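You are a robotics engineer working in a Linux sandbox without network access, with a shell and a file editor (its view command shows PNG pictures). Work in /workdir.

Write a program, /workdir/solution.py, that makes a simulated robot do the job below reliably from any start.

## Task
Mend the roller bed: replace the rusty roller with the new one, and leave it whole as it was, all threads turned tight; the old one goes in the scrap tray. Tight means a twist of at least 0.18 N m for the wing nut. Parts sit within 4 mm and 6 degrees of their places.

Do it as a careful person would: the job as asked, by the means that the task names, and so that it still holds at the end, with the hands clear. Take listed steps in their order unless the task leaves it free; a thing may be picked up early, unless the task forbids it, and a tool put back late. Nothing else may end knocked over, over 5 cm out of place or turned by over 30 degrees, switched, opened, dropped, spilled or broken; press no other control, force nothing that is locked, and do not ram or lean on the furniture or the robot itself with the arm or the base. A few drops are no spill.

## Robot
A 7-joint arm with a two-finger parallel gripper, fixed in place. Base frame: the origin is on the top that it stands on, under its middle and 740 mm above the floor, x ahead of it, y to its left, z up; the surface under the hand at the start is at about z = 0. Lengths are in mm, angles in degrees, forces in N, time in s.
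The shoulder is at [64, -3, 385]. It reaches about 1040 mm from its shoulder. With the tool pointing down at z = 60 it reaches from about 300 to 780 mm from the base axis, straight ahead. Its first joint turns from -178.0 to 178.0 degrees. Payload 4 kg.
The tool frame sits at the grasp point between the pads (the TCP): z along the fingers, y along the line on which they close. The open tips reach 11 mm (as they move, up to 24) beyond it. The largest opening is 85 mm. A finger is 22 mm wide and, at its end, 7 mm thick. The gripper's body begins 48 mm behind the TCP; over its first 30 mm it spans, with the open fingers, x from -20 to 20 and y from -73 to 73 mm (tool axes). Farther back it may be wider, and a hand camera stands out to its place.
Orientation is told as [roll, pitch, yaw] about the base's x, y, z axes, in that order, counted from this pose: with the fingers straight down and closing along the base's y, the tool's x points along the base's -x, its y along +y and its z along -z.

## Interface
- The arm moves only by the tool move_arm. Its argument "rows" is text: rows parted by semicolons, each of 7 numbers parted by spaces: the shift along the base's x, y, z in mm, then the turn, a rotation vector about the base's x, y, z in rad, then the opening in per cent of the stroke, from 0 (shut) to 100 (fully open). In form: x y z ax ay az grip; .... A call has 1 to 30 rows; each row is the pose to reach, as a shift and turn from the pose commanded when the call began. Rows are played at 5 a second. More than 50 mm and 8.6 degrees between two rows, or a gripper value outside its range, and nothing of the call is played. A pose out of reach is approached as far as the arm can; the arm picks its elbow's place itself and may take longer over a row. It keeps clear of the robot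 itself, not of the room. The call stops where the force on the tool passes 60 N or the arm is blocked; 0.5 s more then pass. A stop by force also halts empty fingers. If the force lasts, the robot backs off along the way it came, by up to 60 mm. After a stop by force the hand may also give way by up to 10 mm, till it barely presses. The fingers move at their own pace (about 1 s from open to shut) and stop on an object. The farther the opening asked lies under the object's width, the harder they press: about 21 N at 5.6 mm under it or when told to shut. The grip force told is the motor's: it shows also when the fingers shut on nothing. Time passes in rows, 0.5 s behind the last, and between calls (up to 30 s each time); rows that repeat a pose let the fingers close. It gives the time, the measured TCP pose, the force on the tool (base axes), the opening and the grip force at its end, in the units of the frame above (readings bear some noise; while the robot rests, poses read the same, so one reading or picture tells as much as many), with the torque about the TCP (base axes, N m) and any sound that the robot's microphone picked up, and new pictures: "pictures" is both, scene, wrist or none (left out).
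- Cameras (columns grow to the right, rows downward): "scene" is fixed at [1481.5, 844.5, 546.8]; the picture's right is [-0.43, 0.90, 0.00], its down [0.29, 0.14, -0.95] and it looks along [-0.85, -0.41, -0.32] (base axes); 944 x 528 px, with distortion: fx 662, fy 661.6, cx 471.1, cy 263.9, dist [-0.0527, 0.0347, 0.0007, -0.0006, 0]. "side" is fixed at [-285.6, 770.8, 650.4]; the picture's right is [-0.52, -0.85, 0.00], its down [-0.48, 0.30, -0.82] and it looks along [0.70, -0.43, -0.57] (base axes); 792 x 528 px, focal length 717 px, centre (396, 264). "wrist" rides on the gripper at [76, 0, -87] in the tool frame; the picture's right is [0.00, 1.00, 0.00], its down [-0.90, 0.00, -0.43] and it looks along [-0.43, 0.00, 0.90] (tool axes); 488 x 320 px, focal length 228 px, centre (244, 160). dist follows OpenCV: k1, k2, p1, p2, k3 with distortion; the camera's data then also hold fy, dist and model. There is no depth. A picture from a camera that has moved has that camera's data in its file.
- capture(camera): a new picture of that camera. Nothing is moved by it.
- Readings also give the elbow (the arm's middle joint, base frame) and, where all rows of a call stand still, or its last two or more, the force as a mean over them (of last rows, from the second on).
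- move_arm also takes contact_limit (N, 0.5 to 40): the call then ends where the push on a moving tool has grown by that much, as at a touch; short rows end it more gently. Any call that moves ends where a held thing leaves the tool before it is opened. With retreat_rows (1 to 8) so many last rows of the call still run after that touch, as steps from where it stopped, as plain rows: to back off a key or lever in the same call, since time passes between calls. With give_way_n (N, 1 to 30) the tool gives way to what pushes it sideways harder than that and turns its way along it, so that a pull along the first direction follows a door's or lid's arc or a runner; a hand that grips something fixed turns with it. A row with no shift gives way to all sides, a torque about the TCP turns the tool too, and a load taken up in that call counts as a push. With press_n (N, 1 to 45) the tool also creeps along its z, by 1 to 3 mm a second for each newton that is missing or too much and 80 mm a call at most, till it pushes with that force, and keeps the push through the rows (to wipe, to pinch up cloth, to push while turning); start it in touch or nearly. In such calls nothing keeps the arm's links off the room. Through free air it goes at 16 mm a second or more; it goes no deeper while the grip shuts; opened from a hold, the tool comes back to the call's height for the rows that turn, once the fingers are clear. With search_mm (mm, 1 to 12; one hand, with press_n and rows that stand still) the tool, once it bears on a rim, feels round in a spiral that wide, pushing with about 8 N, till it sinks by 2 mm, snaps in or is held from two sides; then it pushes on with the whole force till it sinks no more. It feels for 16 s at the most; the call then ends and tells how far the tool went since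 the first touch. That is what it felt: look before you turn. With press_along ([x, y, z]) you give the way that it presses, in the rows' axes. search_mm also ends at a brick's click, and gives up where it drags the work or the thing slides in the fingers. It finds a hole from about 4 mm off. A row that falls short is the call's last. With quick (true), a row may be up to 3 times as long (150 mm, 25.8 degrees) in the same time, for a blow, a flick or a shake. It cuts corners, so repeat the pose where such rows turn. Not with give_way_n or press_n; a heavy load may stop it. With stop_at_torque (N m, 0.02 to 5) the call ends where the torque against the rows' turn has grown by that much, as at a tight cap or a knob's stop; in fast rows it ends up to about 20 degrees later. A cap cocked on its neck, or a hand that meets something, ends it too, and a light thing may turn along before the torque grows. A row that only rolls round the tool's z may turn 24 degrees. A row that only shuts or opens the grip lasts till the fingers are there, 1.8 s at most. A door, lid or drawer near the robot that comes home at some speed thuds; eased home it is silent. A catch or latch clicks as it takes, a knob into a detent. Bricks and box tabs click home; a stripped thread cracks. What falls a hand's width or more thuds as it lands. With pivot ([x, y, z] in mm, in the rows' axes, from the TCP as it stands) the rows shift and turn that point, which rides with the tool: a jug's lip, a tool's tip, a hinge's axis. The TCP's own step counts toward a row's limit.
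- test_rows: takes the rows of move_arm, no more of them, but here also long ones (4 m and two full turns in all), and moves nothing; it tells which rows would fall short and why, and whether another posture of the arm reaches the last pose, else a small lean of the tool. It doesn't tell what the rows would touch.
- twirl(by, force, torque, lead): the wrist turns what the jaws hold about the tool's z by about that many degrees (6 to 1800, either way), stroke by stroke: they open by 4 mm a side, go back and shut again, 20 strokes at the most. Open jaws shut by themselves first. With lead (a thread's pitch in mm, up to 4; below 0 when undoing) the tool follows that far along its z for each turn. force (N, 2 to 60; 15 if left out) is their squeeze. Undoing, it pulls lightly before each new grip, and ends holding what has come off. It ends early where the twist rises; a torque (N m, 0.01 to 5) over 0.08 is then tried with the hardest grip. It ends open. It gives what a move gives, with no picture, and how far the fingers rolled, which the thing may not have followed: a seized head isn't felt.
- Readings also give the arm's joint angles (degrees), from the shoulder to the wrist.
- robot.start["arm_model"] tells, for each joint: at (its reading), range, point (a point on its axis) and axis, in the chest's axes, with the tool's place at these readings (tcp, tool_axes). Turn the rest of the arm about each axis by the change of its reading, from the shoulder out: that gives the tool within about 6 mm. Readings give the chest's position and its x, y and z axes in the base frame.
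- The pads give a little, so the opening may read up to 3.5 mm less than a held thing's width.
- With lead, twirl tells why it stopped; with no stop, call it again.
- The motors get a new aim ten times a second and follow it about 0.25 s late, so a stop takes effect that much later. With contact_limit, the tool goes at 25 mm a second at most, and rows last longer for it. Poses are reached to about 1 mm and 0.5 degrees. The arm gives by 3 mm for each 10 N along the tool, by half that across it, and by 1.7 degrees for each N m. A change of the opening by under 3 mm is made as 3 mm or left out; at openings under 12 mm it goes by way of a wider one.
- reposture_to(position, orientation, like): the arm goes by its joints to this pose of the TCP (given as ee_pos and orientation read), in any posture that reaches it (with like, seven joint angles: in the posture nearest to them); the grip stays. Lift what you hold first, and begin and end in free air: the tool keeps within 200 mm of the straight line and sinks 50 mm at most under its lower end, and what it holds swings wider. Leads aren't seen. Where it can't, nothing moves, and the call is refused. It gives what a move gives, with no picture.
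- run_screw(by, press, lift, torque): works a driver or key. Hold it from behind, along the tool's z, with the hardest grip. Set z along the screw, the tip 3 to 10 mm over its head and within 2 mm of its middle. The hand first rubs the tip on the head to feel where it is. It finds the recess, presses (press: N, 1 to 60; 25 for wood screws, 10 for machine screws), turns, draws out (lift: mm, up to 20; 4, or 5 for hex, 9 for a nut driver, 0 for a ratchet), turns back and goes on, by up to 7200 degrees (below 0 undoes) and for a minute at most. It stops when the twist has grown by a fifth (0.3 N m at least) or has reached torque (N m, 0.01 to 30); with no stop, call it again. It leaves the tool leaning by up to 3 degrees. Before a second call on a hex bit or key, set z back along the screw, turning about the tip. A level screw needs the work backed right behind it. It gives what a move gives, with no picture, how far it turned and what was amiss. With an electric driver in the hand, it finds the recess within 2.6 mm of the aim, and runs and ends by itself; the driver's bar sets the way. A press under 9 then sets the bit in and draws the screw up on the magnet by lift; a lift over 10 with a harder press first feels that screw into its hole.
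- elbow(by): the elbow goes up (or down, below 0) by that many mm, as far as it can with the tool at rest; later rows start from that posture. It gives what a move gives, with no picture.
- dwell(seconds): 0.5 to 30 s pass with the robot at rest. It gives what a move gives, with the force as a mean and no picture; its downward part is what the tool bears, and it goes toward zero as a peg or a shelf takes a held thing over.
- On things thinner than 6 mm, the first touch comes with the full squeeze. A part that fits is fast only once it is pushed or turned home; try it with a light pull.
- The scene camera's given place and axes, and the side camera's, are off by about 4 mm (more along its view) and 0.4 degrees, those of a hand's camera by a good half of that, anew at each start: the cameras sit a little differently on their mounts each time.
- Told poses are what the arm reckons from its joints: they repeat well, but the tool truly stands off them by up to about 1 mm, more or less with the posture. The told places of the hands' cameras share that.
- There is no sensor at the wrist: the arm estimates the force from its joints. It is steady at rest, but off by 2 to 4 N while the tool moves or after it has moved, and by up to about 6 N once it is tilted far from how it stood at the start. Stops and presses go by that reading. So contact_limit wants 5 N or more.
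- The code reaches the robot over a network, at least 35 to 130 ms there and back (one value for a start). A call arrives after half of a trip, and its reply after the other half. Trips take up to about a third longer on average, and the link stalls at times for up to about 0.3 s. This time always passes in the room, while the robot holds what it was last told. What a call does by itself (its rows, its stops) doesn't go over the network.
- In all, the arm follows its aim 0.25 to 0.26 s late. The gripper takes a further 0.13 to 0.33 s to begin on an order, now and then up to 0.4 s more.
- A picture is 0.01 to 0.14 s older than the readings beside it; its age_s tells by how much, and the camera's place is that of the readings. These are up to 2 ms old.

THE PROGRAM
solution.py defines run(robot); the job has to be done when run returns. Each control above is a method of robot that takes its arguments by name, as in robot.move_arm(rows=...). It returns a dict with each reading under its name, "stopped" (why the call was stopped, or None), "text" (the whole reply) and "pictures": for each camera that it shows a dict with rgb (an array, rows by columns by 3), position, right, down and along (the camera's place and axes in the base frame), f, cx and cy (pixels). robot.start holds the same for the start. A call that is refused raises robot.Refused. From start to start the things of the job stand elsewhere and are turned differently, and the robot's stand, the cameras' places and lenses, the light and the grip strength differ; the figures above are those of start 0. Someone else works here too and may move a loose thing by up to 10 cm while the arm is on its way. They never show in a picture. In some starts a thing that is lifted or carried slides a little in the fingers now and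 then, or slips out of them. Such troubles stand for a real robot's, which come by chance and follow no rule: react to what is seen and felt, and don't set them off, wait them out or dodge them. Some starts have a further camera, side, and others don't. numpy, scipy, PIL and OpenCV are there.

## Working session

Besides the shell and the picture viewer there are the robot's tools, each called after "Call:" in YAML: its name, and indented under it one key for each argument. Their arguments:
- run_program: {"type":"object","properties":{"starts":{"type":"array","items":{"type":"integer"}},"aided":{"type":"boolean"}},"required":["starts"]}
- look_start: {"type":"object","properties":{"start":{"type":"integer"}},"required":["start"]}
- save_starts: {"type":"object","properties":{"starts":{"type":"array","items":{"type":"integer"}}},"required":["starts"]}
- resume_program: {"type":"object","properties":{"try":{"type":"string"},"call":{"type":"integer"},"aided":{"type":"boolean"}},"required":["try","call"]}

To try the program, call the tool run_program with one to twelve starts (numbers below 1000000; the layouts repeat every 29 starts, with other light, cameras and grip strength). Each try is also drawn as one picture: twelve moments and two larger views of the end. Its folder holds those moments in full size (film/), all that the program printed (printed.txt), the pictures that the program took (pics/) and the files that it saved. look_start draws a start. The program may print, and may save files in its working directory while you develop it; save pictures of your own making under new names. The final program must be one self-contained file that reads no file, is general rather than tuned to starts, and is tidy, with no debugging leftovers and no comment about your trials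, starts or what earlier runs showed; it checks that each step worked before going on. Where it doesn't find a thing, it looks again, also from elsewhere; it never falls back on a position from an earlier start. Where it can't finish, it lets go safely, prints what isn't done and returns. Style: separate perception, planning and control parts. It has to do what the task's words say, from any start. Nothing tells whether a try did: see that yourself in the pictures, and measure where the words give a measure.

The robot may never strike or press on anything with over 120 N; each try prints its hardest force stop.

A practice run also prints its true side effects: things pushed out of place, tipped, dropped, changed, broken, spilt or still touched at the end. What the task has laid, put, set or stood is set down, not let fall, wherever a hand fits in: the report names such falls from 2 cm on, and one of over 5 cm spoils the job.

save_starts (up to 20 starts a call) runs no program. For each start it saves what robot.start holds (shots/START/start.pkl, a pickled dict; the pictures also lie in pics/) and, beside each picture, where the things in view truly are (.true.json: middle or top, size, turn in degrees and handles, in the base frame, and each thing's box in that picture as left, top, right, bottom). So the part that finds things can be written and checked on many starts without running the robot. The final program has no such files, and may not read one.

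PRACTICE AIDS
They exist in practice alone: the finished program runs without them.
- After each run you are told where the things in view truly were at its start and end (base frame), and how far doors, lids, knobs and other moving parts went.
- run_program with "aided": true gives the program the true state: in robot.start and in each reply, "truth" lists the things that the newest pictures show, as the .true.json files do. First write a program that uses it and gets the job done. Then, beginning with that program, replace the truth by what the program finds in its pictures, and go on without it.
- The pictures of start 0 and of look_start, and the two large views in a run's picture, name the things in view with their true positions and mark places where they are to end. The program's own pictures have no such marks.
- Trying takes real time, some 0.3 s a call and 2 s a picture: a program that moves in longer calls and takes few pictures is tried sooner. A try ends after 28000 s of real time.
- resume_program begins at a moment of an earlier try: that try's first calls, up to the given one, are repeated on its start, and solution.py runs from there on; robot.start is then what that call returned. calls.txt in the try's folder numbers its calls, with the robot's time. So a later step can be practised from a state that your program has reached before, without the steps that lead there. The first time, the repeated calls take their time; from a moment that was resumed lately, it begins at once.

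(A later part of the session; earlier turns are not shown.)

```bash
cd /workdir && cat src/00_head.py src/05_shapes.py
```

```text
"""Mend the roller bed: swap the rusty roller for the new one and rebuild the bed.

Perception finds the things in the pictures, planning chooses grips, parking places
and paths, control moves the arm, and the job strings the steps together.
Lengths are in mm, angles in degrees, and everything is in the robot's base frame
unless it is said to be in a thing's own frame.
"""
import copy
import functools
import heapq
import itertools
from dataclasses import dataclass

import cv2
import numpy as np
from scipy import ndimage
from scipy.spatial.transform import Rotation


class Trouble(Exception):
    """A step cannot be done."""


class Setback(Trouble):
    """A step went wrong, but may be tried again."""


class Blocked(Setback):
    """The hand does not get where it should."""


class Lost(Setback):
    """A thing is not where it should be, on the bench or in the hand."""

    def __init__(self, thing):
        super().__init__(f"the {thing.kind.name} is not where it should be")
        thing.lost = True


# ======================================================================================
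# Geometry
# ======================================================================================

def turn(axis, degrees):
    """Rotation matrix about the axis 'x', 'y' or 'z'."""
    return Rotation.from_euler(axis, degrees, degrees=True).as_matrix()


def wrap(degrees, period=360.0):
    return (degrees + period / 2) % period - period / 2


def unit(vector):
    return vector / np.linalg.norm(vector, axis=-1, keepdims=True)


def grid(xs, ys, zs):
    """All combinations of the given coordinates, as rows."""
    return np.stack(np.meshgrid(xs, ys, zs, indexing="ij"), -1).reshape(-1, 3).astype(float)


def disc(centre, radius, step):
    """Grid points on the bench around a centre."""
    offsets = np.arange(-radius, radius + 1, step)
    points = grid(offsets, offsets, [0])
    return points[np.linalg.norm(points, axis=1) <= radius] + (centre[0], centre[1], 0)


def with_yaws(centres, yaws):
    """Level poses, as rows of x, y and yaw."""
    return np.column_stack([np.repeat(centres[:, :2], len(yaws), 0), np.tile(yaws, len(centres))])


def placed(poses, points):
    """Points of a thing's frame for each of many level poses."""
    c, s = np.cos(np.radians(poses[:, 2:])), np.sin(np.radians(poses[:, 2:]))
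    x, y, z = points.T
    return np.stack([poses[:, :1] + c * x - s * y, poses[:, 1:2] + s * x + c * y, z + 0 * c], -1)


class Pose:
    """A frame: its origin p and its axes, the columns of R."""

    def __init__(self, p=(0, 0, 0), R=None):
        self.p = np.array(p, float)
        self.R = np.eye(3) if R is None else np.array(R, float)

    @staticmethod
    def flat(x, y, yaw, z=0.0):
        return Pose((x, y, z), turn("z", yaw))

    @property
    def yaw(self):
        return float(np.degrees(np.arctan2(self.R[1, 0], self.R[0, 0])))

    @property
    def tilt(self):
        return float(np.degrees(np.arccos(np.clip(self.R[2, 2], -1, 1))))

    def __call__(self, points):
        return np.asarray(points, float) @ self.R.T + self.p

    def __matmul__(self, other):
        return Pose(self(other.p), self.R @ other.R)

    def inverse(self):
        return Pose(-self.R.T @ self.p, self.R.T)

    def local(self, points):
        return (np.asarray(points, float) - self.p) @ self.R

    def shifted(self, shift):
        return Pose(self.p + shift, self.R)

    def raised(self, height):
        return self.shifted((0, 0, height))

    def at_height(self, z):
        return self.raised(z - self.p[2])

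    def backed(self, distance):
        """This frame moved back along its own z."""
        return self.shifted(-distance * self.R[:, 2])

    def turned(self, axis, degrees):
        """This frame turned about one of its own axes."""
        return Pose(self.p, self.R @ turn(axis, degrees))

    def swung(self, point, spin):
        """This frame turned about a point by a rotation matrix."""
        return Pose(point + spin @ (self.p - point), spin @ self.R)

    def nudged(self, change):
        """This frame moved in its own axes by three shifts and three turns."""
        return self @ Pose(change[:3], Rotation.from_rotvec(np.radians(change[3:])).as_matrix())

    def toward(self, other, share):
        spin = Rotation.from_matrix(self.R.T @ other.R).as_rotvec()
        return Pose(self.p + share * (other.p - self.p), self.R @ Rotation.from_rotvec(share * spin).as_matrix())

    def distance(self, other):
        return float(np.linalg.norm(other.p - self.p))

    def angle(self, other):
        return float(np.degrees(Rotation.from_matrix(other.R @ self.R.T).magnitude()))

    def near(self, other, distance, angle):
        return self.distance(other) < distance and self.angle(other) < angle


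class Box:
    """A box between two corners of a frame."""

    def __init__(self, low, high, frame=Pose()):
        self.low, self.high, self.frame = np.minimum(low, high) * 1.0, np.maximum(low, high) * 1.0, frame

    @staticmethod
    def standing(length, width, top, x=0.0, y=0.0, foot=0.0):
        return Box((x - length / 2, y - width / 2, foot), (x + length / 2, y + width / 2, top))

    def points(self, count=2):
        """A lattice through the box; by default its corners."""
        return self.frame(grid(*np.linspace(self.low, self.high, count).T))


def moved(boxes, pose):
    return [Box(box.low, box.high, pose @ box.frame) for box in boxes]


class Solids:
    """Boxes, stacked for quick tests."""

    def __init__(self, boxes):
        self.centres = np.array([box.frame((box.low + box.high) / 2) for box in boxes])
        self.axes = np.array([box.frame.R for box in boxes])
        self.halves = np.array([(box.high - box.low) / 2 for box in boxes])

    def hold(self, points):
        """Which of the points lie within these boxes."""
        local = np.einsum("pfi,fia->pfa", points[:, None] - self.centres, self.axes)
        return (np.abs(local) < self.halves).all(-1).any(-1)

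    def gap(self, pose, fixed):
        """The least gap between these boxes, riding on a pose, and fixed ones; below 0 if they meet."""
        axes = pose.R @ self.axes
        apart = fixed.centres - pose(self.centres)[:, None]
        cosines = np.abs(axes.transpose(0, 2, 1)[:, None] @ fixed.axes)
        own = np.abs(apart @ axes) - self.halves[:, None] - np.einsum("mfab,fb->mfa", cosines, fixed.halves)
        other = (np.abs(np.einsum("mfi,fib->mfb", apart, fixed.axes)) - fixed.halves
                 - np.einsum("mfab,ma->mfb", cosines, self.halves))
        return float(np.maximum(own.max(-1), other.max(-1)).min())


# ======================================================================================
# The shapes of the things. The bed's frame has x along the guides, its origin on the
# bench. A part's frame has x along it; its origin is under its middle, a roller's in it.
# ======================================================================================

RAIL_Y, RAIL_TOP, PIN_X, PIN_TOP = 95.0, 54.0, 132.5, 70.0
GUIDE_SIZE, BRIDGE_SIZE = (300.0, 24.0, 28.0), (216.0, 32.0, 30.0)
PIN_HOLE_RADIUS, STUD_HOLE_RADIUS = 4.5, 5.15
GUIDE_TOP = RAIL_TOP + GUIDE_SIZE[2]
BRIDGE_TOP = GUIDE_TOP + BRIDGE_SIZE[2]
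STUD_TOP, THREAD_TOP, PITCH = 127.0, 119.7, 1.25
SLOTS_X, SLOT_Z = (-96.0, -32.0, 32.0, 96.0), 47.0
ROLLER_RADIUS, ROLLER_BODY, ROLLER_LENGTH, AXLE_WIDTH = 19.0, 156.0, 200.0, 10.0
NUT_SIZE, HUB_TOP, WING_HALF, WING_TIP_Z = (40.0, 17.0, 21.7), 10.8, 1.9, 14.7
FOOT_RADIUS, HUB_RADIUS, BORE_RADIUS = 8.3, 6.8, 3.5
REST_SIZE = (130.0, 70.0, 8.0)
TRAY_SIZE, TRAY_FLOOR = (260.0, 130.0, 40.0), 4.0
LEAFLET_WIDTH, LEAFLET_DEPTH, LEAFLET_SHEET, LEAFLET_LEAN = 420.0, 193.0, 300.0, 27.7

# Seen from the side: the corners (x, z) of the half at x > 0, from the foot up.
GUIDE_PROFILE = [(0, 0), (150, 0), (150, 28), (0, 28)]
BRIDGE_PROFILE = [(0, 18), (82, 18), (82, 0), (108, 0), (108, 30), (0, 30)]
NUT_PROFILE = [(0, 0), (8.3, 0), (8, 2), (17.5, 6), (20, 12), (20, 17.5), (17.5, 21.7), (13.8, 21.7), (6.5, 11), (0, 11)]

FRAME_BOXES = ([Box.standing(GUIDE_SIZE[0], GUIDE_SIZE[1], RAIL_TOP, y=y) for y in (-RAIL_Y, RAIL_Y)]
               + [Box.standing(34, 274, 12, x=x) for x in (-127, 127)]
               + [Box.standing(8, 8, STUD_TOP, y=y) for y in (-RAIL_Y, RAIL_Y)]
               + [Box.standing(8, 8, PIN_TOP, x, y) for x in (-PIN_X, PIN_X) for y in (-RAIL_Y, RAIL_Y)])
ROLLER_BOXES = [Box.standing(ROLLER_BODY + 4, 2 * ROLLER_RADIUS, ROLLER_RADIUS, foot=-ROLLER_RADIUS),
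                Box.standing(ROLLER_LENGTH, AXLE_WIDTH, AXLE_WIDTH / 2, foot=-AXLE_WIDTH / 2)]
REST_BOXES = [Box.standing(*REST_SIZE)] + [Box.standing(17, 62, 20, x=x) for x in (-56.5, 56.5)]
TRAY_BOXES = ([Box.standing(TRAY_SIZE[0], 5, TRAY_SIZE[2], y=side * (TRAY_SIZE[1] - 5) / 2) for side in (-1, 1)]
              + [Box.standing(5, TRAY_SIZE[1], TRAY_SIZE[2], x=end * (TRAY_SIZE[0] - 5) / 2) for end in (-1, 1)]
              + [Box.standing(*TRAY_SIZE[:2], TRAY_FLOOR)])
LEAFLET_BOXES = [Box((-LEAFLET_WIDTH / 2, 0, 0), (LEAFLET_WIDTH / 2, 6, LEAFLET_SHEET), Pose(R=turn("x", -LEAFLET_LEAN))),
                 Box.standing(LEAFLET_WIDTH, LEAFLET_DEPTH - 100, 190, y=LEAFLET_DEPTH / 2 + 50)]
STAND_BOXES = [Box.standing(240, 436, 97, foot=55), Box.standing(230, 230, 55),
               Box.standing(70, 70, 900, y=150), Box.standing(110, 110, 420, x=60)]


def tip_reach(opening):
    """How far the finger tips stand beyond the TCP."""
    return float(np.interp(opening, (0, 24, 38, 50, 68, 85), (24, 24, 22.5, 20.5, 16.5, 11)))


def finger_boxes(opening):
    """The fingers and their links, in the tool's frame."""
    half, tip = opening / 2, tip_reach(opening)
    boxes = [Box((-20, -58 - half / 3, -95), (20, 58 + half / 3, tip - 75))]
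    for side in (-1, 1):
        boxes += [Box((-11, side * half, tip - 14), (11, side * (half + 7.5), tip)),
                  Box((-11, side * half, tip - 38), (11, side * (half + 13), tip - 14)),
                  Box((-18, side * (half + 1), tip - 46), (18, side * (half + 22), tip - 38)),
                  Box((-18, side * (half + 1), tip - 75), (18, side * (half + 32), tip - 46))]
    return boxes


def hand_boxes(opening):
    """The fingers, the gripper's body with what is mounted on it, and the wrist."""
    return finger_boxes(opening) + [Box((-20, -30, -76), (20, 30, -48)),
                                    Box((-62, -40, -150), (40, 40, -76)), Box((35, -16, -125), (100, 16, -80)),
                                    Box((0, -48, -170), (88, 48, -135)), Box((-55, -55, -365), (55, 55, -140))]


class Edges:
    """Points on the border of a patch that is bright in a tone, with the border's run and outward way."""

    def __init__(self, tone, points, runs, outs):
        self.tone, self.points = tone, np.asarray(points, float)
        self.runs = np.broadcast_to(runs, self.points.shape).astype(float)
        self.outs = np.broadcast_to(outs, self.points.shape).astype(float)

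    def only(self, keep):
        return Edges(self.tone, self.points[keep], self.runs[keep], self.outs[keep])

    def moved(self, pose):
        return Edges(self.tone, pose(self.points), self.runs @ pose.R.T, self.outs @ pose.R.T)

    def facing_away(self, eye):
        """The part whose side face is hidden from the eye, so that the border is a clean one."""
        return self.only(np.sum(unit(eye - self.points) * self.outs, 1) < 0.03)


def rectangle(tone, length, width, z, corner=3.0):
    """The sides and the ends of a level rectangle."""
    sides = grid(np.linspace(-1, 1, int(length / 4)) * (length / 2 - corner), [-width / 2, width / 2], [z])
    ends = grid([-length / 2, length / 2], np.linspace(-1, 1, int(width / 2.5)) * (width / 2 - corner), [z])
    return [Edges(tone, sides, (1, 0, 0), np.sign(sides) * (0, 1, 0)), Edges(tone, ends, (0, 1, 0), np.sign(ends) * (1, 0, 0))]


def circle(tone, centre, radius, hollow=False, count=16):
    angles = np.arange(count) * 2 * np.pi / count
    rays = np.column_stack([np.cos(angles), np.sin(angles), 0 * angles])
    return Edges(tone, centre + radius * rays, np.cross((0, 0, 1), rays), -rays if hollow else rays)


def bar_outline(tone, size, holes, eye):
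    return ([edges.facing_away(eye) for edges in rectangle(tone, *size)]
            + [circle(tone, (x, 0, size[2]), radius, hollow=True) for x, radius in holes])


def guide_outline(eye):
    return bar_outline("white", GUIDE_SIZE, [(-PIN_X, PIN_HOLE_RADIUS), (0, STUD_HOLE_RADIUS), (PIN_X, PIN_HOLE_RADIUS)], eye)


def bridge_outline(eye):
    return bar_outline("yellow", BRIDGE_SIZE, [(-RAIL_Y, STUD_HOLE_RADIUS), (RAIL_Y, STUD_HOLE_RADIUS)], eye)


def bed_outline(eye):
    """The edges of the whole bed that its nuts and bridge leave free."""
    seat = Pose.flat(0, 0, 90, GUIDE_TOP)
    outline = [edges.moved(seat) for edges in bar_outline("yellow", BRIDGE_SIZE, (), seat.local(eye))]
    for y in (-RAIL_Y, RAIL_Y):
        seat = Pose((0, y, RAIL_TOP))
        outline += [edges.only(np.abs(edges.points[:, 0]) > 35).moved(seat) for edges in guide_outline(seat.local(eye))]
    return outline


def roller_outline(tone, eye):
    """The two sides of a roller and the near halves of its end rims."""
    def rays(angles):
        return np.column_stack([0 * angles, np.sin(angles), np.cos(angles)])

    toward, graze = np.arctan2(eye[1], eye[2]), np.arccos(min(1.0, ROLLER_RADIUS / np.hypot(eye[1], eye[2])))
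    sides = np.repeat(rays(toward + np.array([-graze, graze])), 24, 0)
    along = np.tile(grid(np.linspace(-1, 1, 24) * (ROLLER_BODY / 2 - 4), [0], [0]), (2, 1))
    arc = rays(toward + np.linspace(-0.7, 0.7, 12) * graze)
    return ([Edges(tone, along + ROLLER_RADIUS * sides, (1, 0, 0), sides)]
            + [Edges(tone, ROLLER_RADIUS * arc + (end * ROLLER_BODY / 2, 0, 0), np.cross((1, 0, 0), arc), (end, 0, 0))
               for end in (-1, 1)])


def nut_outline(eye):
    """The ring on top of the hub and the tips of the wings."""
    ring = circle("steel", (0, 0, HUB_TOP), HUB_RADIUS, count=24)
    tips = grid([-17, -16, -15, -14, 14, 15, 16, 17], [-WING_HALF, WING_HALF], [NUT_SIZE[2]])
    return [ring.only(np.abs(ring.points[:, 1]) > 2.5), circle("steel", (0, 0, HUB_TOP), BORE_RADIUS, hollow=True),
            Edges("steel", tips, (1, 0, 0), np.sign(tips) * (0, 1, 0))]


def upturned_nut_outline(eye):
    """The ring of the foot and the lower rims of the wings."""
    ring = circle("steel", (0, 0, 0), FOOT_RADIUS, count=24)
    rims = grid([-16, -14.5, -13, -11.5, 11.5, 13, 14.5, 16], [-WING_HALF, WING_HALF], [0])
    rims[:, 2] = np.interp(np.abs(rims[:, 0]), *np.transpose(NUT_PROFILE[2:4]))
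    return [ring.only(np.abs(ring.points[:, 1]) > 2.5), circle("steel", (0, 0, 0), BORE_RADIUS, hollow=True),
            Edges("steel", rims, (1, 0, 0), np.sign(rims) * (0, 1, 0))]


def side_outline(tone, profile, y, step):
    """The border of a part's side face, which lies at this y: its steep stretches, its upper and its lower ones."""
    rows = []
    for (x0, z0), (x1, z1) in zip(profile, profile[1:]):
        length = np.hypot(x1 - x0, z1 - z0)
        count, dx, dz = int(np.ceil(length / min(step, length / 4 + 1))), (x1 - x0) / length, (z1 - z0) / length
        rows += [[(end * (x0 + dx * s), y, z0 + dz * s), (end * dx, 0, dz), (end * dz, 0, -dx)]
                 for s in (np.arange(count) + 0.5) * length / count for end in (-1, 1)]
    edges = Edges(tone, *np.transpose(rows, (1, 0, 2)))
    steep = np.abs(edges.outs[:, 0]) > 0.7
    return [edges.only(steep)] + [edges.only(~steep & (way * edges.outs[:, 2] > 0)) for way in (1, -1)]


def tray_outline(eye):
    return [edges.only(way * edges.outs.sum(1) > 0).facing_away(eye)
            for edges in rectangle("red", *TRAY_SIZE, corner=15) for way in (-1, 1)]


def rest_outline(eye):
    return rectangle("wood", *REST_SIZE)


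def leaflet_outline(eye):
    """The foot and the lower sides of the sheet. Its frame lies at the middle of its foot, y to its back."""
    slope = turn("x", -LEAFLET_LEAN)[:, 2]
    foot = Edges("white", grid(np.linspace(-0.48, 0.48, 40) * LEAFLET_WIDTH, [0], [2]), (1, 0, 0), (0, -1, 0))
    return [foot] + [Edges("white", np.outer(np.linspace(10, 200, 20), slope) + (side * LEAFLET_WIDTH / 2, 0, 0),
                           slope, (side, 0, 0)) for side in (-1, 1)]


@dataclass(frozen=True, eq=False)
class Kind:
    """What things of one sort share. A part that lies on its side is a sort of its own."""
    name: str
    boxes: list
    outline: object
    grain: float                # the step of a search for it
    width: float = 0.0          # between the pads
    grip: tuple = (0, 0, 0)     # the TCP's usual place in its frame
    shifts: tuple = (0,)        # how far from there it may be taken, along its x
    round: bool = False
    symmetric: bool = True      # the same when turned half round
    upright: object = None      # if it lies on its side: the Kind that it is when it stands,
    standing: Pose = None       # and the frame of that Kind in its own

    @property
    def lying_z(self):
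        """The height of its frame over what it lies on."""
        return ROLLER_RADIUS if self.round else 0.0

    @property
    def reach(self):
        """How far it spreads from its frame."""
        return max(np.linalg.norm(box.points()[:, :2], axis=1).max() for box in self.boxes)

    @property
    def core(self):
        """Points well inside its main body."""
        box = self.boxes[0]
        margin = np.minimum(6, (box.high - box.low) / 2)
        return Box(box.low + margin, box.high - margin, box.frame).points(15)

    @property
    def small(self):
        return self.reach < 40

    @property
    def upturned(self):
        return bool(self.upright) and self.standing.tilt > 150


def toppled_bar(kind, tone, profile, width, grip):
    """A bar that lies on its side. It is taken by the upper rims of its top and its underside."""
    _, thickness, height = kind.boxes[0].high - kind.boxes[0].low
    standing = Pose((0, height / 2, thickness / 2), turn("x", 90))
    border = [edges.moved(standing) for edges in side_outline(tone, profile, thickness / 2, 4)]
    arch = border[2].only(np.abs(border[2].points[:, 1]) < height / 2 - 1)
    return Kind(kind.name, moved(kind.boxes, standing), lambda eye: [edges.facing_away(eye) for edges in border] + [arch],
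                kind.grain, width, grip, (0, 15, -15, 30), False, not len(arch.points), kind, standing)


def upturned_bridge():
    """The bridge with its feet up. It is taken by its plate."""
    (foot_x, foot_height), (sides, ends) = BRIDGE_PROFILE[1], rectangle("yellow", *BRIDGE_SIZE)
    plate = sides.only(np.abs(sides.points[:, 0]) < foot_x - 4).moved(Pose((0, 0, -foot_height)))
    feet = sides.only(np.abs(sides.points[:, 0]) > foot_x + 2)

    def outline(eye):
        return [edges.facing_away(eye) for edges in (plate, feet)] + bridge_outline(eye)[1:]

    return Kind(BRIDGE.name, BRIDGE.boxes, outline, BRIDGE.grain, BRIDGE.width, (0, 0, 26), (0, 15, -15, 30),
                upright=BRIDGE, standing=Pose((0, 0, BRIDGE_SIZE[2]), turn("x", 179.9)))


def toppled_nut(roll, tilt):
    """A nut that rests on its hub and one wing, or on both wings. It is taken by the wing tips, which lie over its frame."""
    axes = turn("z", 90) @ turn("y", roll) @ turn("x", tilt)
    hull = np.concatenate([circle("steel", (0, 0, z), 8).points for z in (0, HUB_TOP)]
                          + [grid([-x, x], [-WING_HALF, WING_HALF], [z]) for x, z in NUT_PROFILE]) @ axes.T
    standing = Pose((-WING_TIP_Z * axes[0, 2], 0, -hull[:, 2].min()), axes)
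    border = side_outline("steel", NUT_PROFILE, WING_HALF, 1.5)
    wings = [edges.only(np.abs(edges.points[:, 0]) > FOOT_RADIUS) for edges in border]
    foot_line = border[2].only(border[2].points[:, 2] == 0)

    def outline(eye):
        groups = upturned_nut_outline(eye)
        if tilt < 150:
            groups = wings + (groups[:2] if unit(standing.local(eye))[2] < -0.3 else [foot_line])
        return [edges.moved(standing) for edges in groups]

    return Kind(NUT.name, [Box(hull.min(0) + standing.p, hull.max(0) + standing.p)], outline,
                NUT.grain, 39.4, (0, 0, 23), (0,), False, False, NUT, standing)


NUT = Kind("wing nut", [Box.standing(*NUT_SIZE)], nut_outline, 2.2, 16.7, (0, 0, 26))
GUIDE = Kind("side guide", [Box.standing(*GUIDE_SIZE)], guide_outline, 7, 24, (0, 0, 30), (0, 25, -25, 50))
BRIDGE = Kind("bridge", [Box.standing(*BRIDGE_SIZE)], bridge_outline, 9, 32, (16, 0, 32), (0, 20, -32, -52))
NEW_ROLLER, RUSTY_ROLLER = (
    Kind(name, ROLLER_BOXES, functools.partial(roller_outline, tone), 11, 38, (4, 0, 10), (0, 12, 24, 36, 48), True)
    for name, tone in (("new roller", "steel"), ("rusty roller", "rust")))
TRAY = Kind("scrap tray", TRAY_BOXES, tray_outline, 20)
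REST = Kind("roller rest", REST_BOXES, rest_outline, 8)
LEAFLET = Kind("leaflet", LEAFLET_BOXES, leaflet_outline, 20, symmetric=False)
TOPPLED = {NUT: [toppled_nut(-17, 90), toppled_nut(17, 90), toppled_nut(0, 118), toppled_nut(0, 179)],
           GUIDE: [toppled_bar(GUIDE, "white", GUIDE_PROFILE, 28, (0, 0, 41))],
           BRIDGE: [toppled_bar(BRIDGE, "yellow", BRIDGE_PROFILE, 12, (0, -9, 44)), upturned_bridge()]}


@dataclass(eq=False)
class Thing:
    """One thing of the job: where it is, where it belongs on the bed and where it is to wait."""
    kind: Kind
    pose: Pose
    seat: Pose = None
    parking: Pose = None
    lost: bool = False
    missed_at: Pose = None      # the pose in which a close look has failed to show it
    tried: tuple = ()           # the tool's poses in which the fingers have failed to take it

    @property
    def boxes(self):
        return moved(self.kind.boxes, self.pose)

    @property
    def seated(self):
        return self.pose is self.seat
```

```bash
cd /workdir && cat src/10_view.py src/11_fit.py src/12_find.py
```

```text
# ======================================================================================
# Perception: pictures
# ======================================================================================

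def ramp(value, low, high):
    return np.clip((value - low) / (high - low), 0.0, 1.0)


def band(value, low, high, soft):
    return ramp(value, low - soft, low) * ramp(value, high + soft, high)


def read(image, pixels):
    """Values of an image at pixels; those of its border outside it."""
    flat = pixels.reshape(-1, 2).astype(np.float32)
    padded = np.pad(flat, ((0, 1024 - len(flat) % 1024), (0, 0))).reshape(-1, 1024, 2)
    values = cv2.remap(image, padded, None, cv2.INTER_LINEAR, borderMode=cv2.BORDER_REPLICATE)
    return values.reshape((-1,) + image.shape[2:])[:len(flat)].reshape(pixels.shape[:-1] + image.shape[2:])


class View:
    """A picture with its camera. `mount` corrects the told place of the camera.

    `cover` holds for each pixel the height up to which known things hide what lies that way.
    """

    TONES = {"white": [(0.1, 0.3, 0.6)], "yellow": [(0.5, 0.5, -1.0)], "steel": [(-0.6, 0.3, 1.0)],
             "rust": [(2.5, -1.5, -1.0), (0.0, 10.0, -10.0)], "wood": [(1.5, -0.6, -0.9)], "red": [(1.0, -0.7, -0.3)]}
    OPEN, HIDDEN = -50.0, 5000.0

    def __init__(self, picture, mount=np.zeros(6)):
        self.rgb = np.asarray(picture["rgb"], np.float32) / 255
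        axes = np.column_stack([picture[k] for k in ("right", "down", "along")])
        self.told = Pose(picture["position"], Rotation.from_matrix(axes).as_matrix())
        self.set_mount(mount)
        self.focal = np.array([picture["f"], picture.get("fy", picture["f"])])
        self.centre = np.array([picture["cx"], picture["cy"]]) - 0.5
        self.dist = np.array(picture["dist"], float)[:5] if "dist" in picture else None
        inside = np.full(np.subtract(self.rgb.shape[:2], 2), self.OPEN, np.float32)
        self.cover = np.pad(inside, 1, constant_values=self.HIDDEN)
        self._tones, self._colours = {}, {}

    def set_mount(self, mount):
        self.mount, self.camera = mount, self.told.nudged(mount)

    def behind(self, boxes, wholly=False):
        """This view with boxes in the way, which hide what is not higher than they are, or else all."""
        view = copy.copy(self)
        view.cover = self.cover.copy()
        for points in sorted((box.points(5) for box in boxes), key=lambda points: points[:, 2].max()):
            top = self.HIDDEN if wholly else points[:, 2].max() + 3
            points = points[self.camera.local(points)[:, 2] > 10]
            if len(points):
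                cv2.fillConvexPoly(view.cover, cv2.convexHull(np.round(self.project(points)).astype(np.int32)), top)
        view.cover = np.maximum(view.cover, self.cover)
        return view

    def project(self, points):
        """Pixels of points; those behind the camera land far outside the picture."""
        q = self.camera.local(points)
        depth = np.where(q[..., 2] > 1, q[..., 2], np.nan)
        x, y = q[..., 0] / depth, q[..., 1] / depth
        if self.dist is not None:
            k1, k2, p1, p2, k3 = self.dist
            r2 = x * x + y * y
            gain = 1 + r2 * (k1 + r2 * (k2 + r2 * k3))
            x, y = (x * gain + 2 * p1 * x * y + p2 * (r2 + 2 * x * x),
                    y * gain + p1 * (r2 + 2 * y * y) + 2 * p2 * x * y)
        pixels = np.stack([x, y], -1) * self.focal + self.centre
        return np.clip(np.nan_to_num(pixels, nan=-1e4), -1e4, 1e4)

    def on_plane(self, pixels, z):
        """Where the rays of pixels meet a level plane."""
        xy = (np.asarray(pixels, float).reshape(-1, 2) - self.centre) / self.focal
        if self.dist is not None:
            xy = cv2.undistortPoints(xy[:, None], np.eye(3), self.dist)[:, 0]
        rays = np.column_stack([xy, np.ones(len(xy))]) @ self.camera.R.T
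        return self.camera.p + rays * (z - self.camera.p[2]) / np.minimum(rays[:, 2:], -1e-3)

    def sample(self, image, points):
        return read(image, self.project(points))

    def sees(self, points):
        return self.sample(self.cover, points) < points[..., 2]

    def tone(self, name):
        """A grey picture in which things of one kind stand out bright: the least of some mixes of red, green and blue."""
        if name not in self._tones:
            self._tones[name] = np.min([self.rgb @ np.float32(weights) for weights in self.TONES[name]], 0)
        return self._tones[name]

    def colour(self, name):
        """How well each pixel has a named colour, from 0 to 1."""
        if not self._colours:
            hue, sat, val = cv2.split(cv2.cvtColor(cv2.GaussianBlur(self.rgb, (0, 0), 0.7), cv2.COLOR_RGB2HSV))
            hue = wrap(hue)
            self._colours.update(yellow=band(hue, 36, 58, 6) * ramp(sat, 0.3, 0.45) * ramp(val, 0.2, 0.35),
                                 rust=band(hue, 8, 28, 5) * ramp(sat, 0.45, 0.58) * ramp(val, 0.1, 0.18),
                                 white=ramp(sat, 0.25, 0.15) * ramp(val, 0.45, 0.65))
        return self._colours[name].astype(np.float32)


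def colour_share(views, name, points):
    """For sets of points (last but one axis), the mean of a colour in the view that shows most of it."""
    return np.max([(view.sample(view.colour(name), points) * view.sees(points)).mean(-1) for view in views], 0)


def blobs(mask, least):
    """Pixel lists (column, row) of the connected patches of a mask, largest first."""
    count, labels, stats, _ = cv2.connectedComponentsWithStats(mask.astype(np.uint8))
    order = sorted(range(1, count), key=lambda i: -stats[i, cv2.CC_STAT_AREA])
    return [np.argwhere(labels == i)[:, ::-1] for i in order if stats[i, cv2.CC_STAT_AREA] >= least]


# ======================================================================================
# Perception: finding a shape and fitting its edges
# ======================================================================================

def climb(score, start, steps, rounds):
    """Improve a level pose (x, y, yaw) by ever finer searches around it."""
    best, steps = np.array(start, float), np.array(steps, float)
    around = grid(*[np.arange(-2, 3)] * 3)
    for _ in range(rounds):
        poses = best + around * steps
        values = score(poses) - 1e-6 * np.abs(around).sum(1)
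        best, steps = poses[np.argmax(values)], steps / 2
    return best, float(values.max())


def spot(views, kind, centres, rest, count):
    """The poses near the given centres at which a thing's outline best fits the pictures.

    `rest` is the thing's pose over a level frame on the bench.
    """
    groups = [edges.moved(rest) for edges in kind.outline(np.array([0.0, 0.0, 1e5]))]
    points, outs = (np.concatenate(parts) for parts in zip(*[(edges.points, edges.outs) for edges in groups]))

    def score(poses, step, most):
        some = np.unique(np.linspace(0, len(points) - 1, most).astype(int))
        inner, outer = (placed(poses, points[some] + way * step * outs[some]) for way in (-1, 1))
        total = 0.0
        for view in views:
            image, pixels = view.tone(groups[0].tone), view.project(inner)
            fall = read(image, pixels) - view.sample(image, outer)
            total += ((ramp(fall, 0.02, 0.15) - 0.35) * (read(view.cover, pixels) < inner[..., 2])).mean(1)
        return total

    grain = kind.grain
    steps = np.array([grain, grain, np.degrees(grain / kind.reach)])
    poses = with_yaws(centres, np.arange(0, 180 if kind.symmetric else 360, 1.5 * steps[2]))
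    scores = np.concatenate([score(poses[i:i + 4000], grain, 32) for i in range(0, len(poses), 4000)])
    found = []
    while len(found) < count and scores.max() > 0:
        start = poses[np.argmax(scores)]
        scores[np.linalg.norm(poses[:, :2] - start[:2], axis=1) < 3 * grain] = 0
        start, _ = climb(lambda p: score(p, 0.6 * grain, 120), start, steps / 2, 2)
        found.append(climb(lambda p: score(p, 0.3 * grain, 120), start, steps / 4, 2)[0])
    return [Pose.flat(*pose) @ rest for pose in found]


def match_edges(view, pose, edges, span):
    """For the edge points in sight: the points, where the picture's edge lies, its normal and its strength."""
    seen = edges.moved(pose)
    pixels = view.project(seen.points)
    run = view.project(seen.points + 0.5 * seen.runs) - pixels
    run /= np.linalg.norm(run, axis=1, keepdims=True) + 1e-9
    normal = run[:, ::-1] * (1, -1)
    normal *= np.sign(np.sum(normal * (view.project(seen.points + 0.5 * seen.outs) - pixels), 1))[:, None]
    keep = np.max([read(view.cover, pixels + k * normal) for k in (-2, 2)], 0) < seen.points[:, 2]
    pixels, run, normal = pixels[keep], run[keep], normal[keep]
    steps = np.arange(-span - 1, span + 1.1, 0.5)
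    lines = pixels[:, None] + steps[:, None] * normal[:, None]
    profile = np.mean([read(view.tone(edges.tone), lines + k * run[:, None]) for k in (-0.7, 0, 0.7)], 0)
    fall, steps = profile[:, :-2] - profile[:, 2:], steps[1:-1]
    peak = 1 + np.argmax((fall * np.exp(-0.5 * (steps / span) ** 2))[:, 1:-1], 1)
    before, top, after = (fall[np.arange(len(peak)), peak + k] for k in (-1, 0, 1))
    offset = steps[peak] + np.clip(0.25 * (after - before) / np.maximum(2 * top - before - after, 1e-6), -0.5, 0.5)
    return edges.points[keep], pixels + offset[:, None] * normal, normal, ramp(top, 0.015, 0.08)


def fit_edges(views, outline, pose, slack, spans=(8, 4, 2), mount_slack=None, fewest=2):
    """Refine a pose, and on request the camera mount that the views share, by the thing's edges.

    `outline(eye)` gives the thing's Edges; the slacks are the expected errors along and about each axis.
    Returns the pose and how well the pictures bear it out, from 0 to 1; -1 with under `fewest` Edges in sight.
    """
    scale = np.r_[slack, np.zeros(6) if mount_slack is None else mount_slack]
    free, state, mount = np.flatnonzero(scale), np.zeros(12), views[0].mount

    def apply(values):
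        for view in views if mount_slack is not None else ():
            view.set_mount(mount + values[6:])
        return pose.nudged(values[:6])

    def misses(values):
        at = apply(values)
        return np.concatenate([np.sum((view.project(at(points)) - found) * normal, 1)
                               for view, (points, found, normal, _) in matches])

    for span in spans:
        at = apply(state)
        matches = [(view, match_edges(view, at, edges, span))
                   for view in views for edges in outline(at.local(view.camera.p)) if len(edges.points)]
        matches = [(view, match) for view, match in matches if len(match[0]) >= 5]
        if len(matches) < fewest:
            return at, -1.0
        strength = np.concatenate([match[3] for _, match in matches])
        for tolerance in (span / 2, span / 4, span / 4):
            miss = misses(state)
            slopes = np.column_stack([(misses(state + 0.01 * np.eye(12)[i]) - miss) / 0.01 for i in free])
            weighted = slopes.T * strength / (1 + (miss / tolerance) ** 2) ** 2
            prior = scale[free] ** -2.0
            state[free] -= np.linalg.solve(weighted @ slopes + np.diag(prior), weighted @ miss + prior * state[free])
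    borne_out = (np.abs(misses(state)) < 1.3) & (strength > 0.25)
    groups = np.split(borne_out, np.cumsum([len(match[0]) for _, match in matches])[:-1])
    return apply(state), float(np.mean([group.mean() for group in groups]))


# ======================================================================================
# Perception: the things of the job
# ======================================================================================

FAINT, SURE, CLEAR = 0.56, 0.68, 0.85     # qualities of a fit: worth a closer look, enough to go by, beyond doubt
MOUNT_SLACK = (2.5, 2.5, 2.5, 0.3, 0.3, 0.3)


def spot_bed(views):
    """Rough poses that the whole bed may have, the likeliest first, from its bridge and guides."""
    bridge = grid([-9, 9], np.linspace(-80, 80, 9), [BRIDGE_TOP - 4])
    beside = grid([-45, 45], np.linspace(-60, 60, 4), [BRIDGE_TOP + 12])
    along = np.r_[np.linspace(-142, -40, 5), np.linspace(40, 142, 5)]
    guides = grid(along, [-RAIL_Y, RAIL_Y], [GUIDE_TOP - 3])
    outside = np.r_[grid(along, [-RAIL_Y - 30, RAIL_Y + 30], [GUIDE_TOP]),
                    grid([-170, 170], [-RAIL_Y, RAIL_Y], [GUIDE_TOP])]

    def score(view, poses):
        def share(name, points):
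            return colour_share([view], name, placed(poses, points))
        return (share("yellow", bridge) + share("white", guides)
                - 0.3 * share("yellow", beside) - 0.5 * share("white", outside)) / 2

    found = []
    for view in views:
        for blob in blobs(view.colour("yellow") > 0.5, 60)[:4]:
            centre = view.on_plane(blob, BRIDGE_TOP - 5).mean(0)
            if 200 < np.hypot(*centre[:2]) < 1000:
                poses = with_yaws(disc(centre, 60, 12), np.arange(0, 180, 5))
                start = poses[np.argmax(score(view, poses))]
                found.append(climb(lambda p: score(view, p), start, (6, 6, 2.5), 4))
    found.sort(key=lambda f: -f[1])
    return [Pose.flat(*pose) for pose, quality in found if quality > 0.45]


def find_bed(view):
    """The bed's pose in one view from above, or None."""
    for rough in spot_bed([view]):
        pose, quality = fit_edges([view], bed_outline, rough, (10, 10, 3, 0, 0, 5), spans=(8, 6, 4, 2))
        if quality > 0.5:
            return pose.at_height(0)
    return None


def calibrate(views, bed):
    """The bed's exact pose and the hand camera's mount, from views of the bed from several sides."""
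    bed, quality = fit_edges(views, bed_outline, bed, (5, 5, 1, 0, 0, 2), mount_slack=MOUNT_SLACK)
    if quality < 0.55:
        raise Trouble("the bed does not look as it should")
    return bed, views[0].mount


def find_rusty_slot(views, bed):
    """Where along the bed the rusty roller lies."""
    tops = np.array([grid(x + np.array([-8, 0, 8]), np.linspace(-60, 60, 9), [SLOT_Z + 17]) for x in SLOTS_X])
    rust = colour_share(views, "rust", bed(tops))
    if rust.max() < 0.3:
        raise Trouble("no roller of the bed looks rusty")
    return SLOTS_X[int(np.argmax(rust))]


def find_wings(view, seat):
    """The way in which the wings of a nut on its stud point: their upper rims show as lines of steel."""
    yaws, contrast = np.arange(0.0, 180.0, 3.0), 0.0
    rims = grid(np.r_[np.linspace(-17, -10, 5), np.linspace(10, 17, 5)], [0], [seat.p[2]])
    rims[:, 2] += np.interp(np.abs(rims[:, 0]), (HUB_RADIUS, 13.8), (HUB_TOP, NUT_SIZE[2]))
    lines = [placed(with_yaws(seat.p[None], yaws), rims + (0, across, 0)) for across in (-3.5, 0, 3.5)]
    for image in (view.tone("steel"), -view.tone("yellow")):
        left, middle, right = (view.sample(image, points) for points in lines)
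        contrast += np.clip(middle - np.maximum(left, right), 0, 0.2).mean(1)
    return float(yaws[np.argmax(contrast)])


@dataclass
class Sighting:
    """How a thing may lie, and how well the pictures bear that out."""
    quality: float
    kind: Kind
    pose: Pose


def lying_slack(kind):
    """How far off a thing that lies somewhere may be from a first guess."""
    return (8, 8, 6, 0, 2, 5) if kind.round else (8, 8, 0.5, 0, 0, 8)


def sightings(views, kind, centre, radius, rest=Pose(), slack=None, count=4):
    """How a thing may lie within a radius of a point, the likeliest first."""
    guesses = spot(views[:3], kind, disc(centre, radius, 1.25 * kind.grain), rest.raised(kind.lying_z), count)
    fits = [fit_edges(views, kind.outline, guess, slack or lying_slack(kind), (10, 6, 4, 2) if slack else (6, 4, 2))
            for guess in guesses]
    return sorted((Sighting(quality, kind, pose) for pose, quality in fits), key=lambda seen: -seen.quality)


def search(views, kind, centre, radius, least=SURE):
    """The pose of a thing that stands on the bench within a radius of a point, or None."""
    return next((seen.pose for seen in sightings(views, kind, centre, radius) if seen.quality > least), None)


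def merit(views, seen, others):
    """The quality of a sighting, less the shares of it that are hidden or would lie within other things.

    It is 0 for the wrong colour (steel has none of its own) and for a nut in mid-air.
    """
    groups = seen.kind.outline(np.array([0.0, 0.0, 1e5]))
    points = seen.pose(np.concatenate([edges.points - 3 * edges.outs for edges in groups]))
    if groups[0].tone in ("white", "yellow", "rust"):
        shares = np.concatenate([view.sample(view.colour(groups[0].tone), points)[view.sees(points)] for view in views])
        if shares.sum() < 0.2 * len(shares):
            return 0.0
    if seen.kind.small and seen.pose.p[2] > 10 and not others.hold(seen.pose(grid([-8, 0, 8], [-8, 0, 8], [-6, -12]))).any():
        return 0.0
    hidden, within = 1 - max(view.sees(points).mean() for view in views), others.hold(seen.pose(seen.kind.core)).mean()
    return seen.quality - 0.3 * hidden - within if within < 0.12 else 0.0


def search_fallen(views, kind, centre, radius, others):
    """The likeliest Sighting, or None, of a part that may lie anyhow: upright or on its side, on the bench or on `others`."""
    if kind is NUT:
        rests, slack = [Pose((0, 0, z)) for z in (8, RAIL_TOP, GUIDE_TOP, BRIDGE_TOP)], (8, 8, 5, 0, 0, 8)
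    else:
        rests = [Pose((0, 0, z), turn("y", pitch)) for z, pitch in
                 ((0, 0), (30, 0), (60, 0), (GUIDE_TOP, 0), (25, -11), (25, 11), (45, -22), (45, 22), (65, -11), (65, 11))]
        slack = (10, 10, 15, 0 if kind.round else 6, 10, 8)
    best, most = None, 0.0
    for raised, guesses in enumerate([[()], [(rest, slack, 2) for rest in rests]]):
        for way, guess in itertools.product([kind] + TOPPLED.get(kind, []), guesses):
            for seen in sightings(views, way, centre, radius, *guess):
                value = merit(views, seen, others) - 0.06 * raised - 0.06 * (way is not kind and kind is not NUT)
                if value > most:
                    best, most = seen, value
        if most > CLEAR:
            break
    if best and not kind.round and best.pose.p[2] < 4 and best.pose.tilt < 8:
        level_pose = Pose.flat(*best.pose.p[:2], best.pose.yaw)
        best.pose = fit_edges(views, best.kind.outline, level_pose, lying_slack(kind))[0]
    return best


def recheck(views, kind, pose):
    """The exact pose of a thing that should lie about here, or None if it is seen not to."""
    seen, quality = fit_edges(views, kind.outline, pose, lying_slack(kind), fewest=1)
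    if quality > 0.6:
        return seen
    return pose if quality < 0 or (kind.small and quality > 0.25) else None


def find_in_hand(view, tool, kind, hold):
    """The pose of a held thing in the tool's frame, where it may have slid from `hold`; None if unclear.

    A nut is too small to show its height or tilt, so only its place and turn are fitted.
    """
    if kind is NUT:
        slack, starts = (3, 0.5, 0, 0, 0, 10), [hold.turned("z", wrap(hold.yaw, 180) + yaw) for yaw in (0, -22, 22)]
    else:
        slack = (5, 0.5, 3, 0, 4, 0.7)
        starts = [Pose((along, 0, down), turn("y", tilt)) @ hold
                  for tilt, along, down in itertools.product((0, -8, 8, -16, 16, -25, 25, -35, 35), (0, -5, 5, -10, 10), (0, 6))]
    best, most = None, SURE
    for start in starts:
        pose, quality = fit_edges([view], kind.outline, tool @ start, slack)
        if quality > most:
            best, most = tool.inverse() @ pose, quality
        if most > CLEAR:
            break
    return best


class Bench:
    """A map of the bench top around the bed: how far it reaches and where it was seen bare."""

    CELL, REACH = 4.0, 560.0

    def __init__(self, views, bed):
        self.corner = bed.p[:2] - self.REACH
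        offsets = np.arange(0, 2 * self.REACH, self.CELL)
        points = grid(self.corner[0] + offsets, self.corner[1] + offsets, [0]).reshape(len(offsets), -1, 3)
        points = points.transpose(1, 0, 2)
        bare = np.zeros(points.shape[:2], bool)
        guides = bed(grid([-110, -80, -50, 50, 80, 110], [-RAIL_Y, RAIL_Y], [GUIDE_TOP]))
        for view in views:
            if view.sees(guides).sum() >= 3:
                white = np.median(view.sample(view.rgb, guides[view.sees(guides)]), 0)
                red, green, blue = np.moveaxis(view.sample(cv2.blur(view.rgb, (3, 3)), points) / white + 0.01, -1, 0)
                warmth = np.log(red / blue)
                bare |= view.sees(points) & (warmth > 0.14) & (warmth < 0.65) & (red > green) & (red > 0.08) & (red < 0.7)
        self.bare = ndimage.binary_closing(ndimage.binary_opening(bare, iterations=2), iterations=2)
        patches = blobs(self.bare, 300)
        if not patches:
            raise Trouble("no free bench is in sight")
        self.top = np.zeros(bare.shape, np.uint8)
        cv2.fillConvexPoly(self.top, cv2.convexHull(np.concatenate(patches).astype(np.int32)), 1)
        self.edge = self.distance_map(self.top)

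    def cells(self, points):
        return (points[..., :2] - self.corner) / self.CELL

    def at(self, values, points):
        """What a map holds under points."""
        return read(values.astype(np.float32), self.cells(points))

    def distance_map(self, inside):
        """For each cell, how far it lies within a region."""
        return (ndimage.distance_transform_edt(np.pad(inside, 1))[1:-1, 1:-1] - 0.5) * self.CELL

    def room_map(self, boxes):
        """For each cell, how far it lies from the boxes, seen from above."""
        free = np.ones(self.top.shape, np.uint8)
        for box in boxes:
            cv2.fillConvexPoly(free, cv2.convexHull(np.round(self.cells(box.points())).astype(np.int32)), 0)
        return self.distance_map(free)
```

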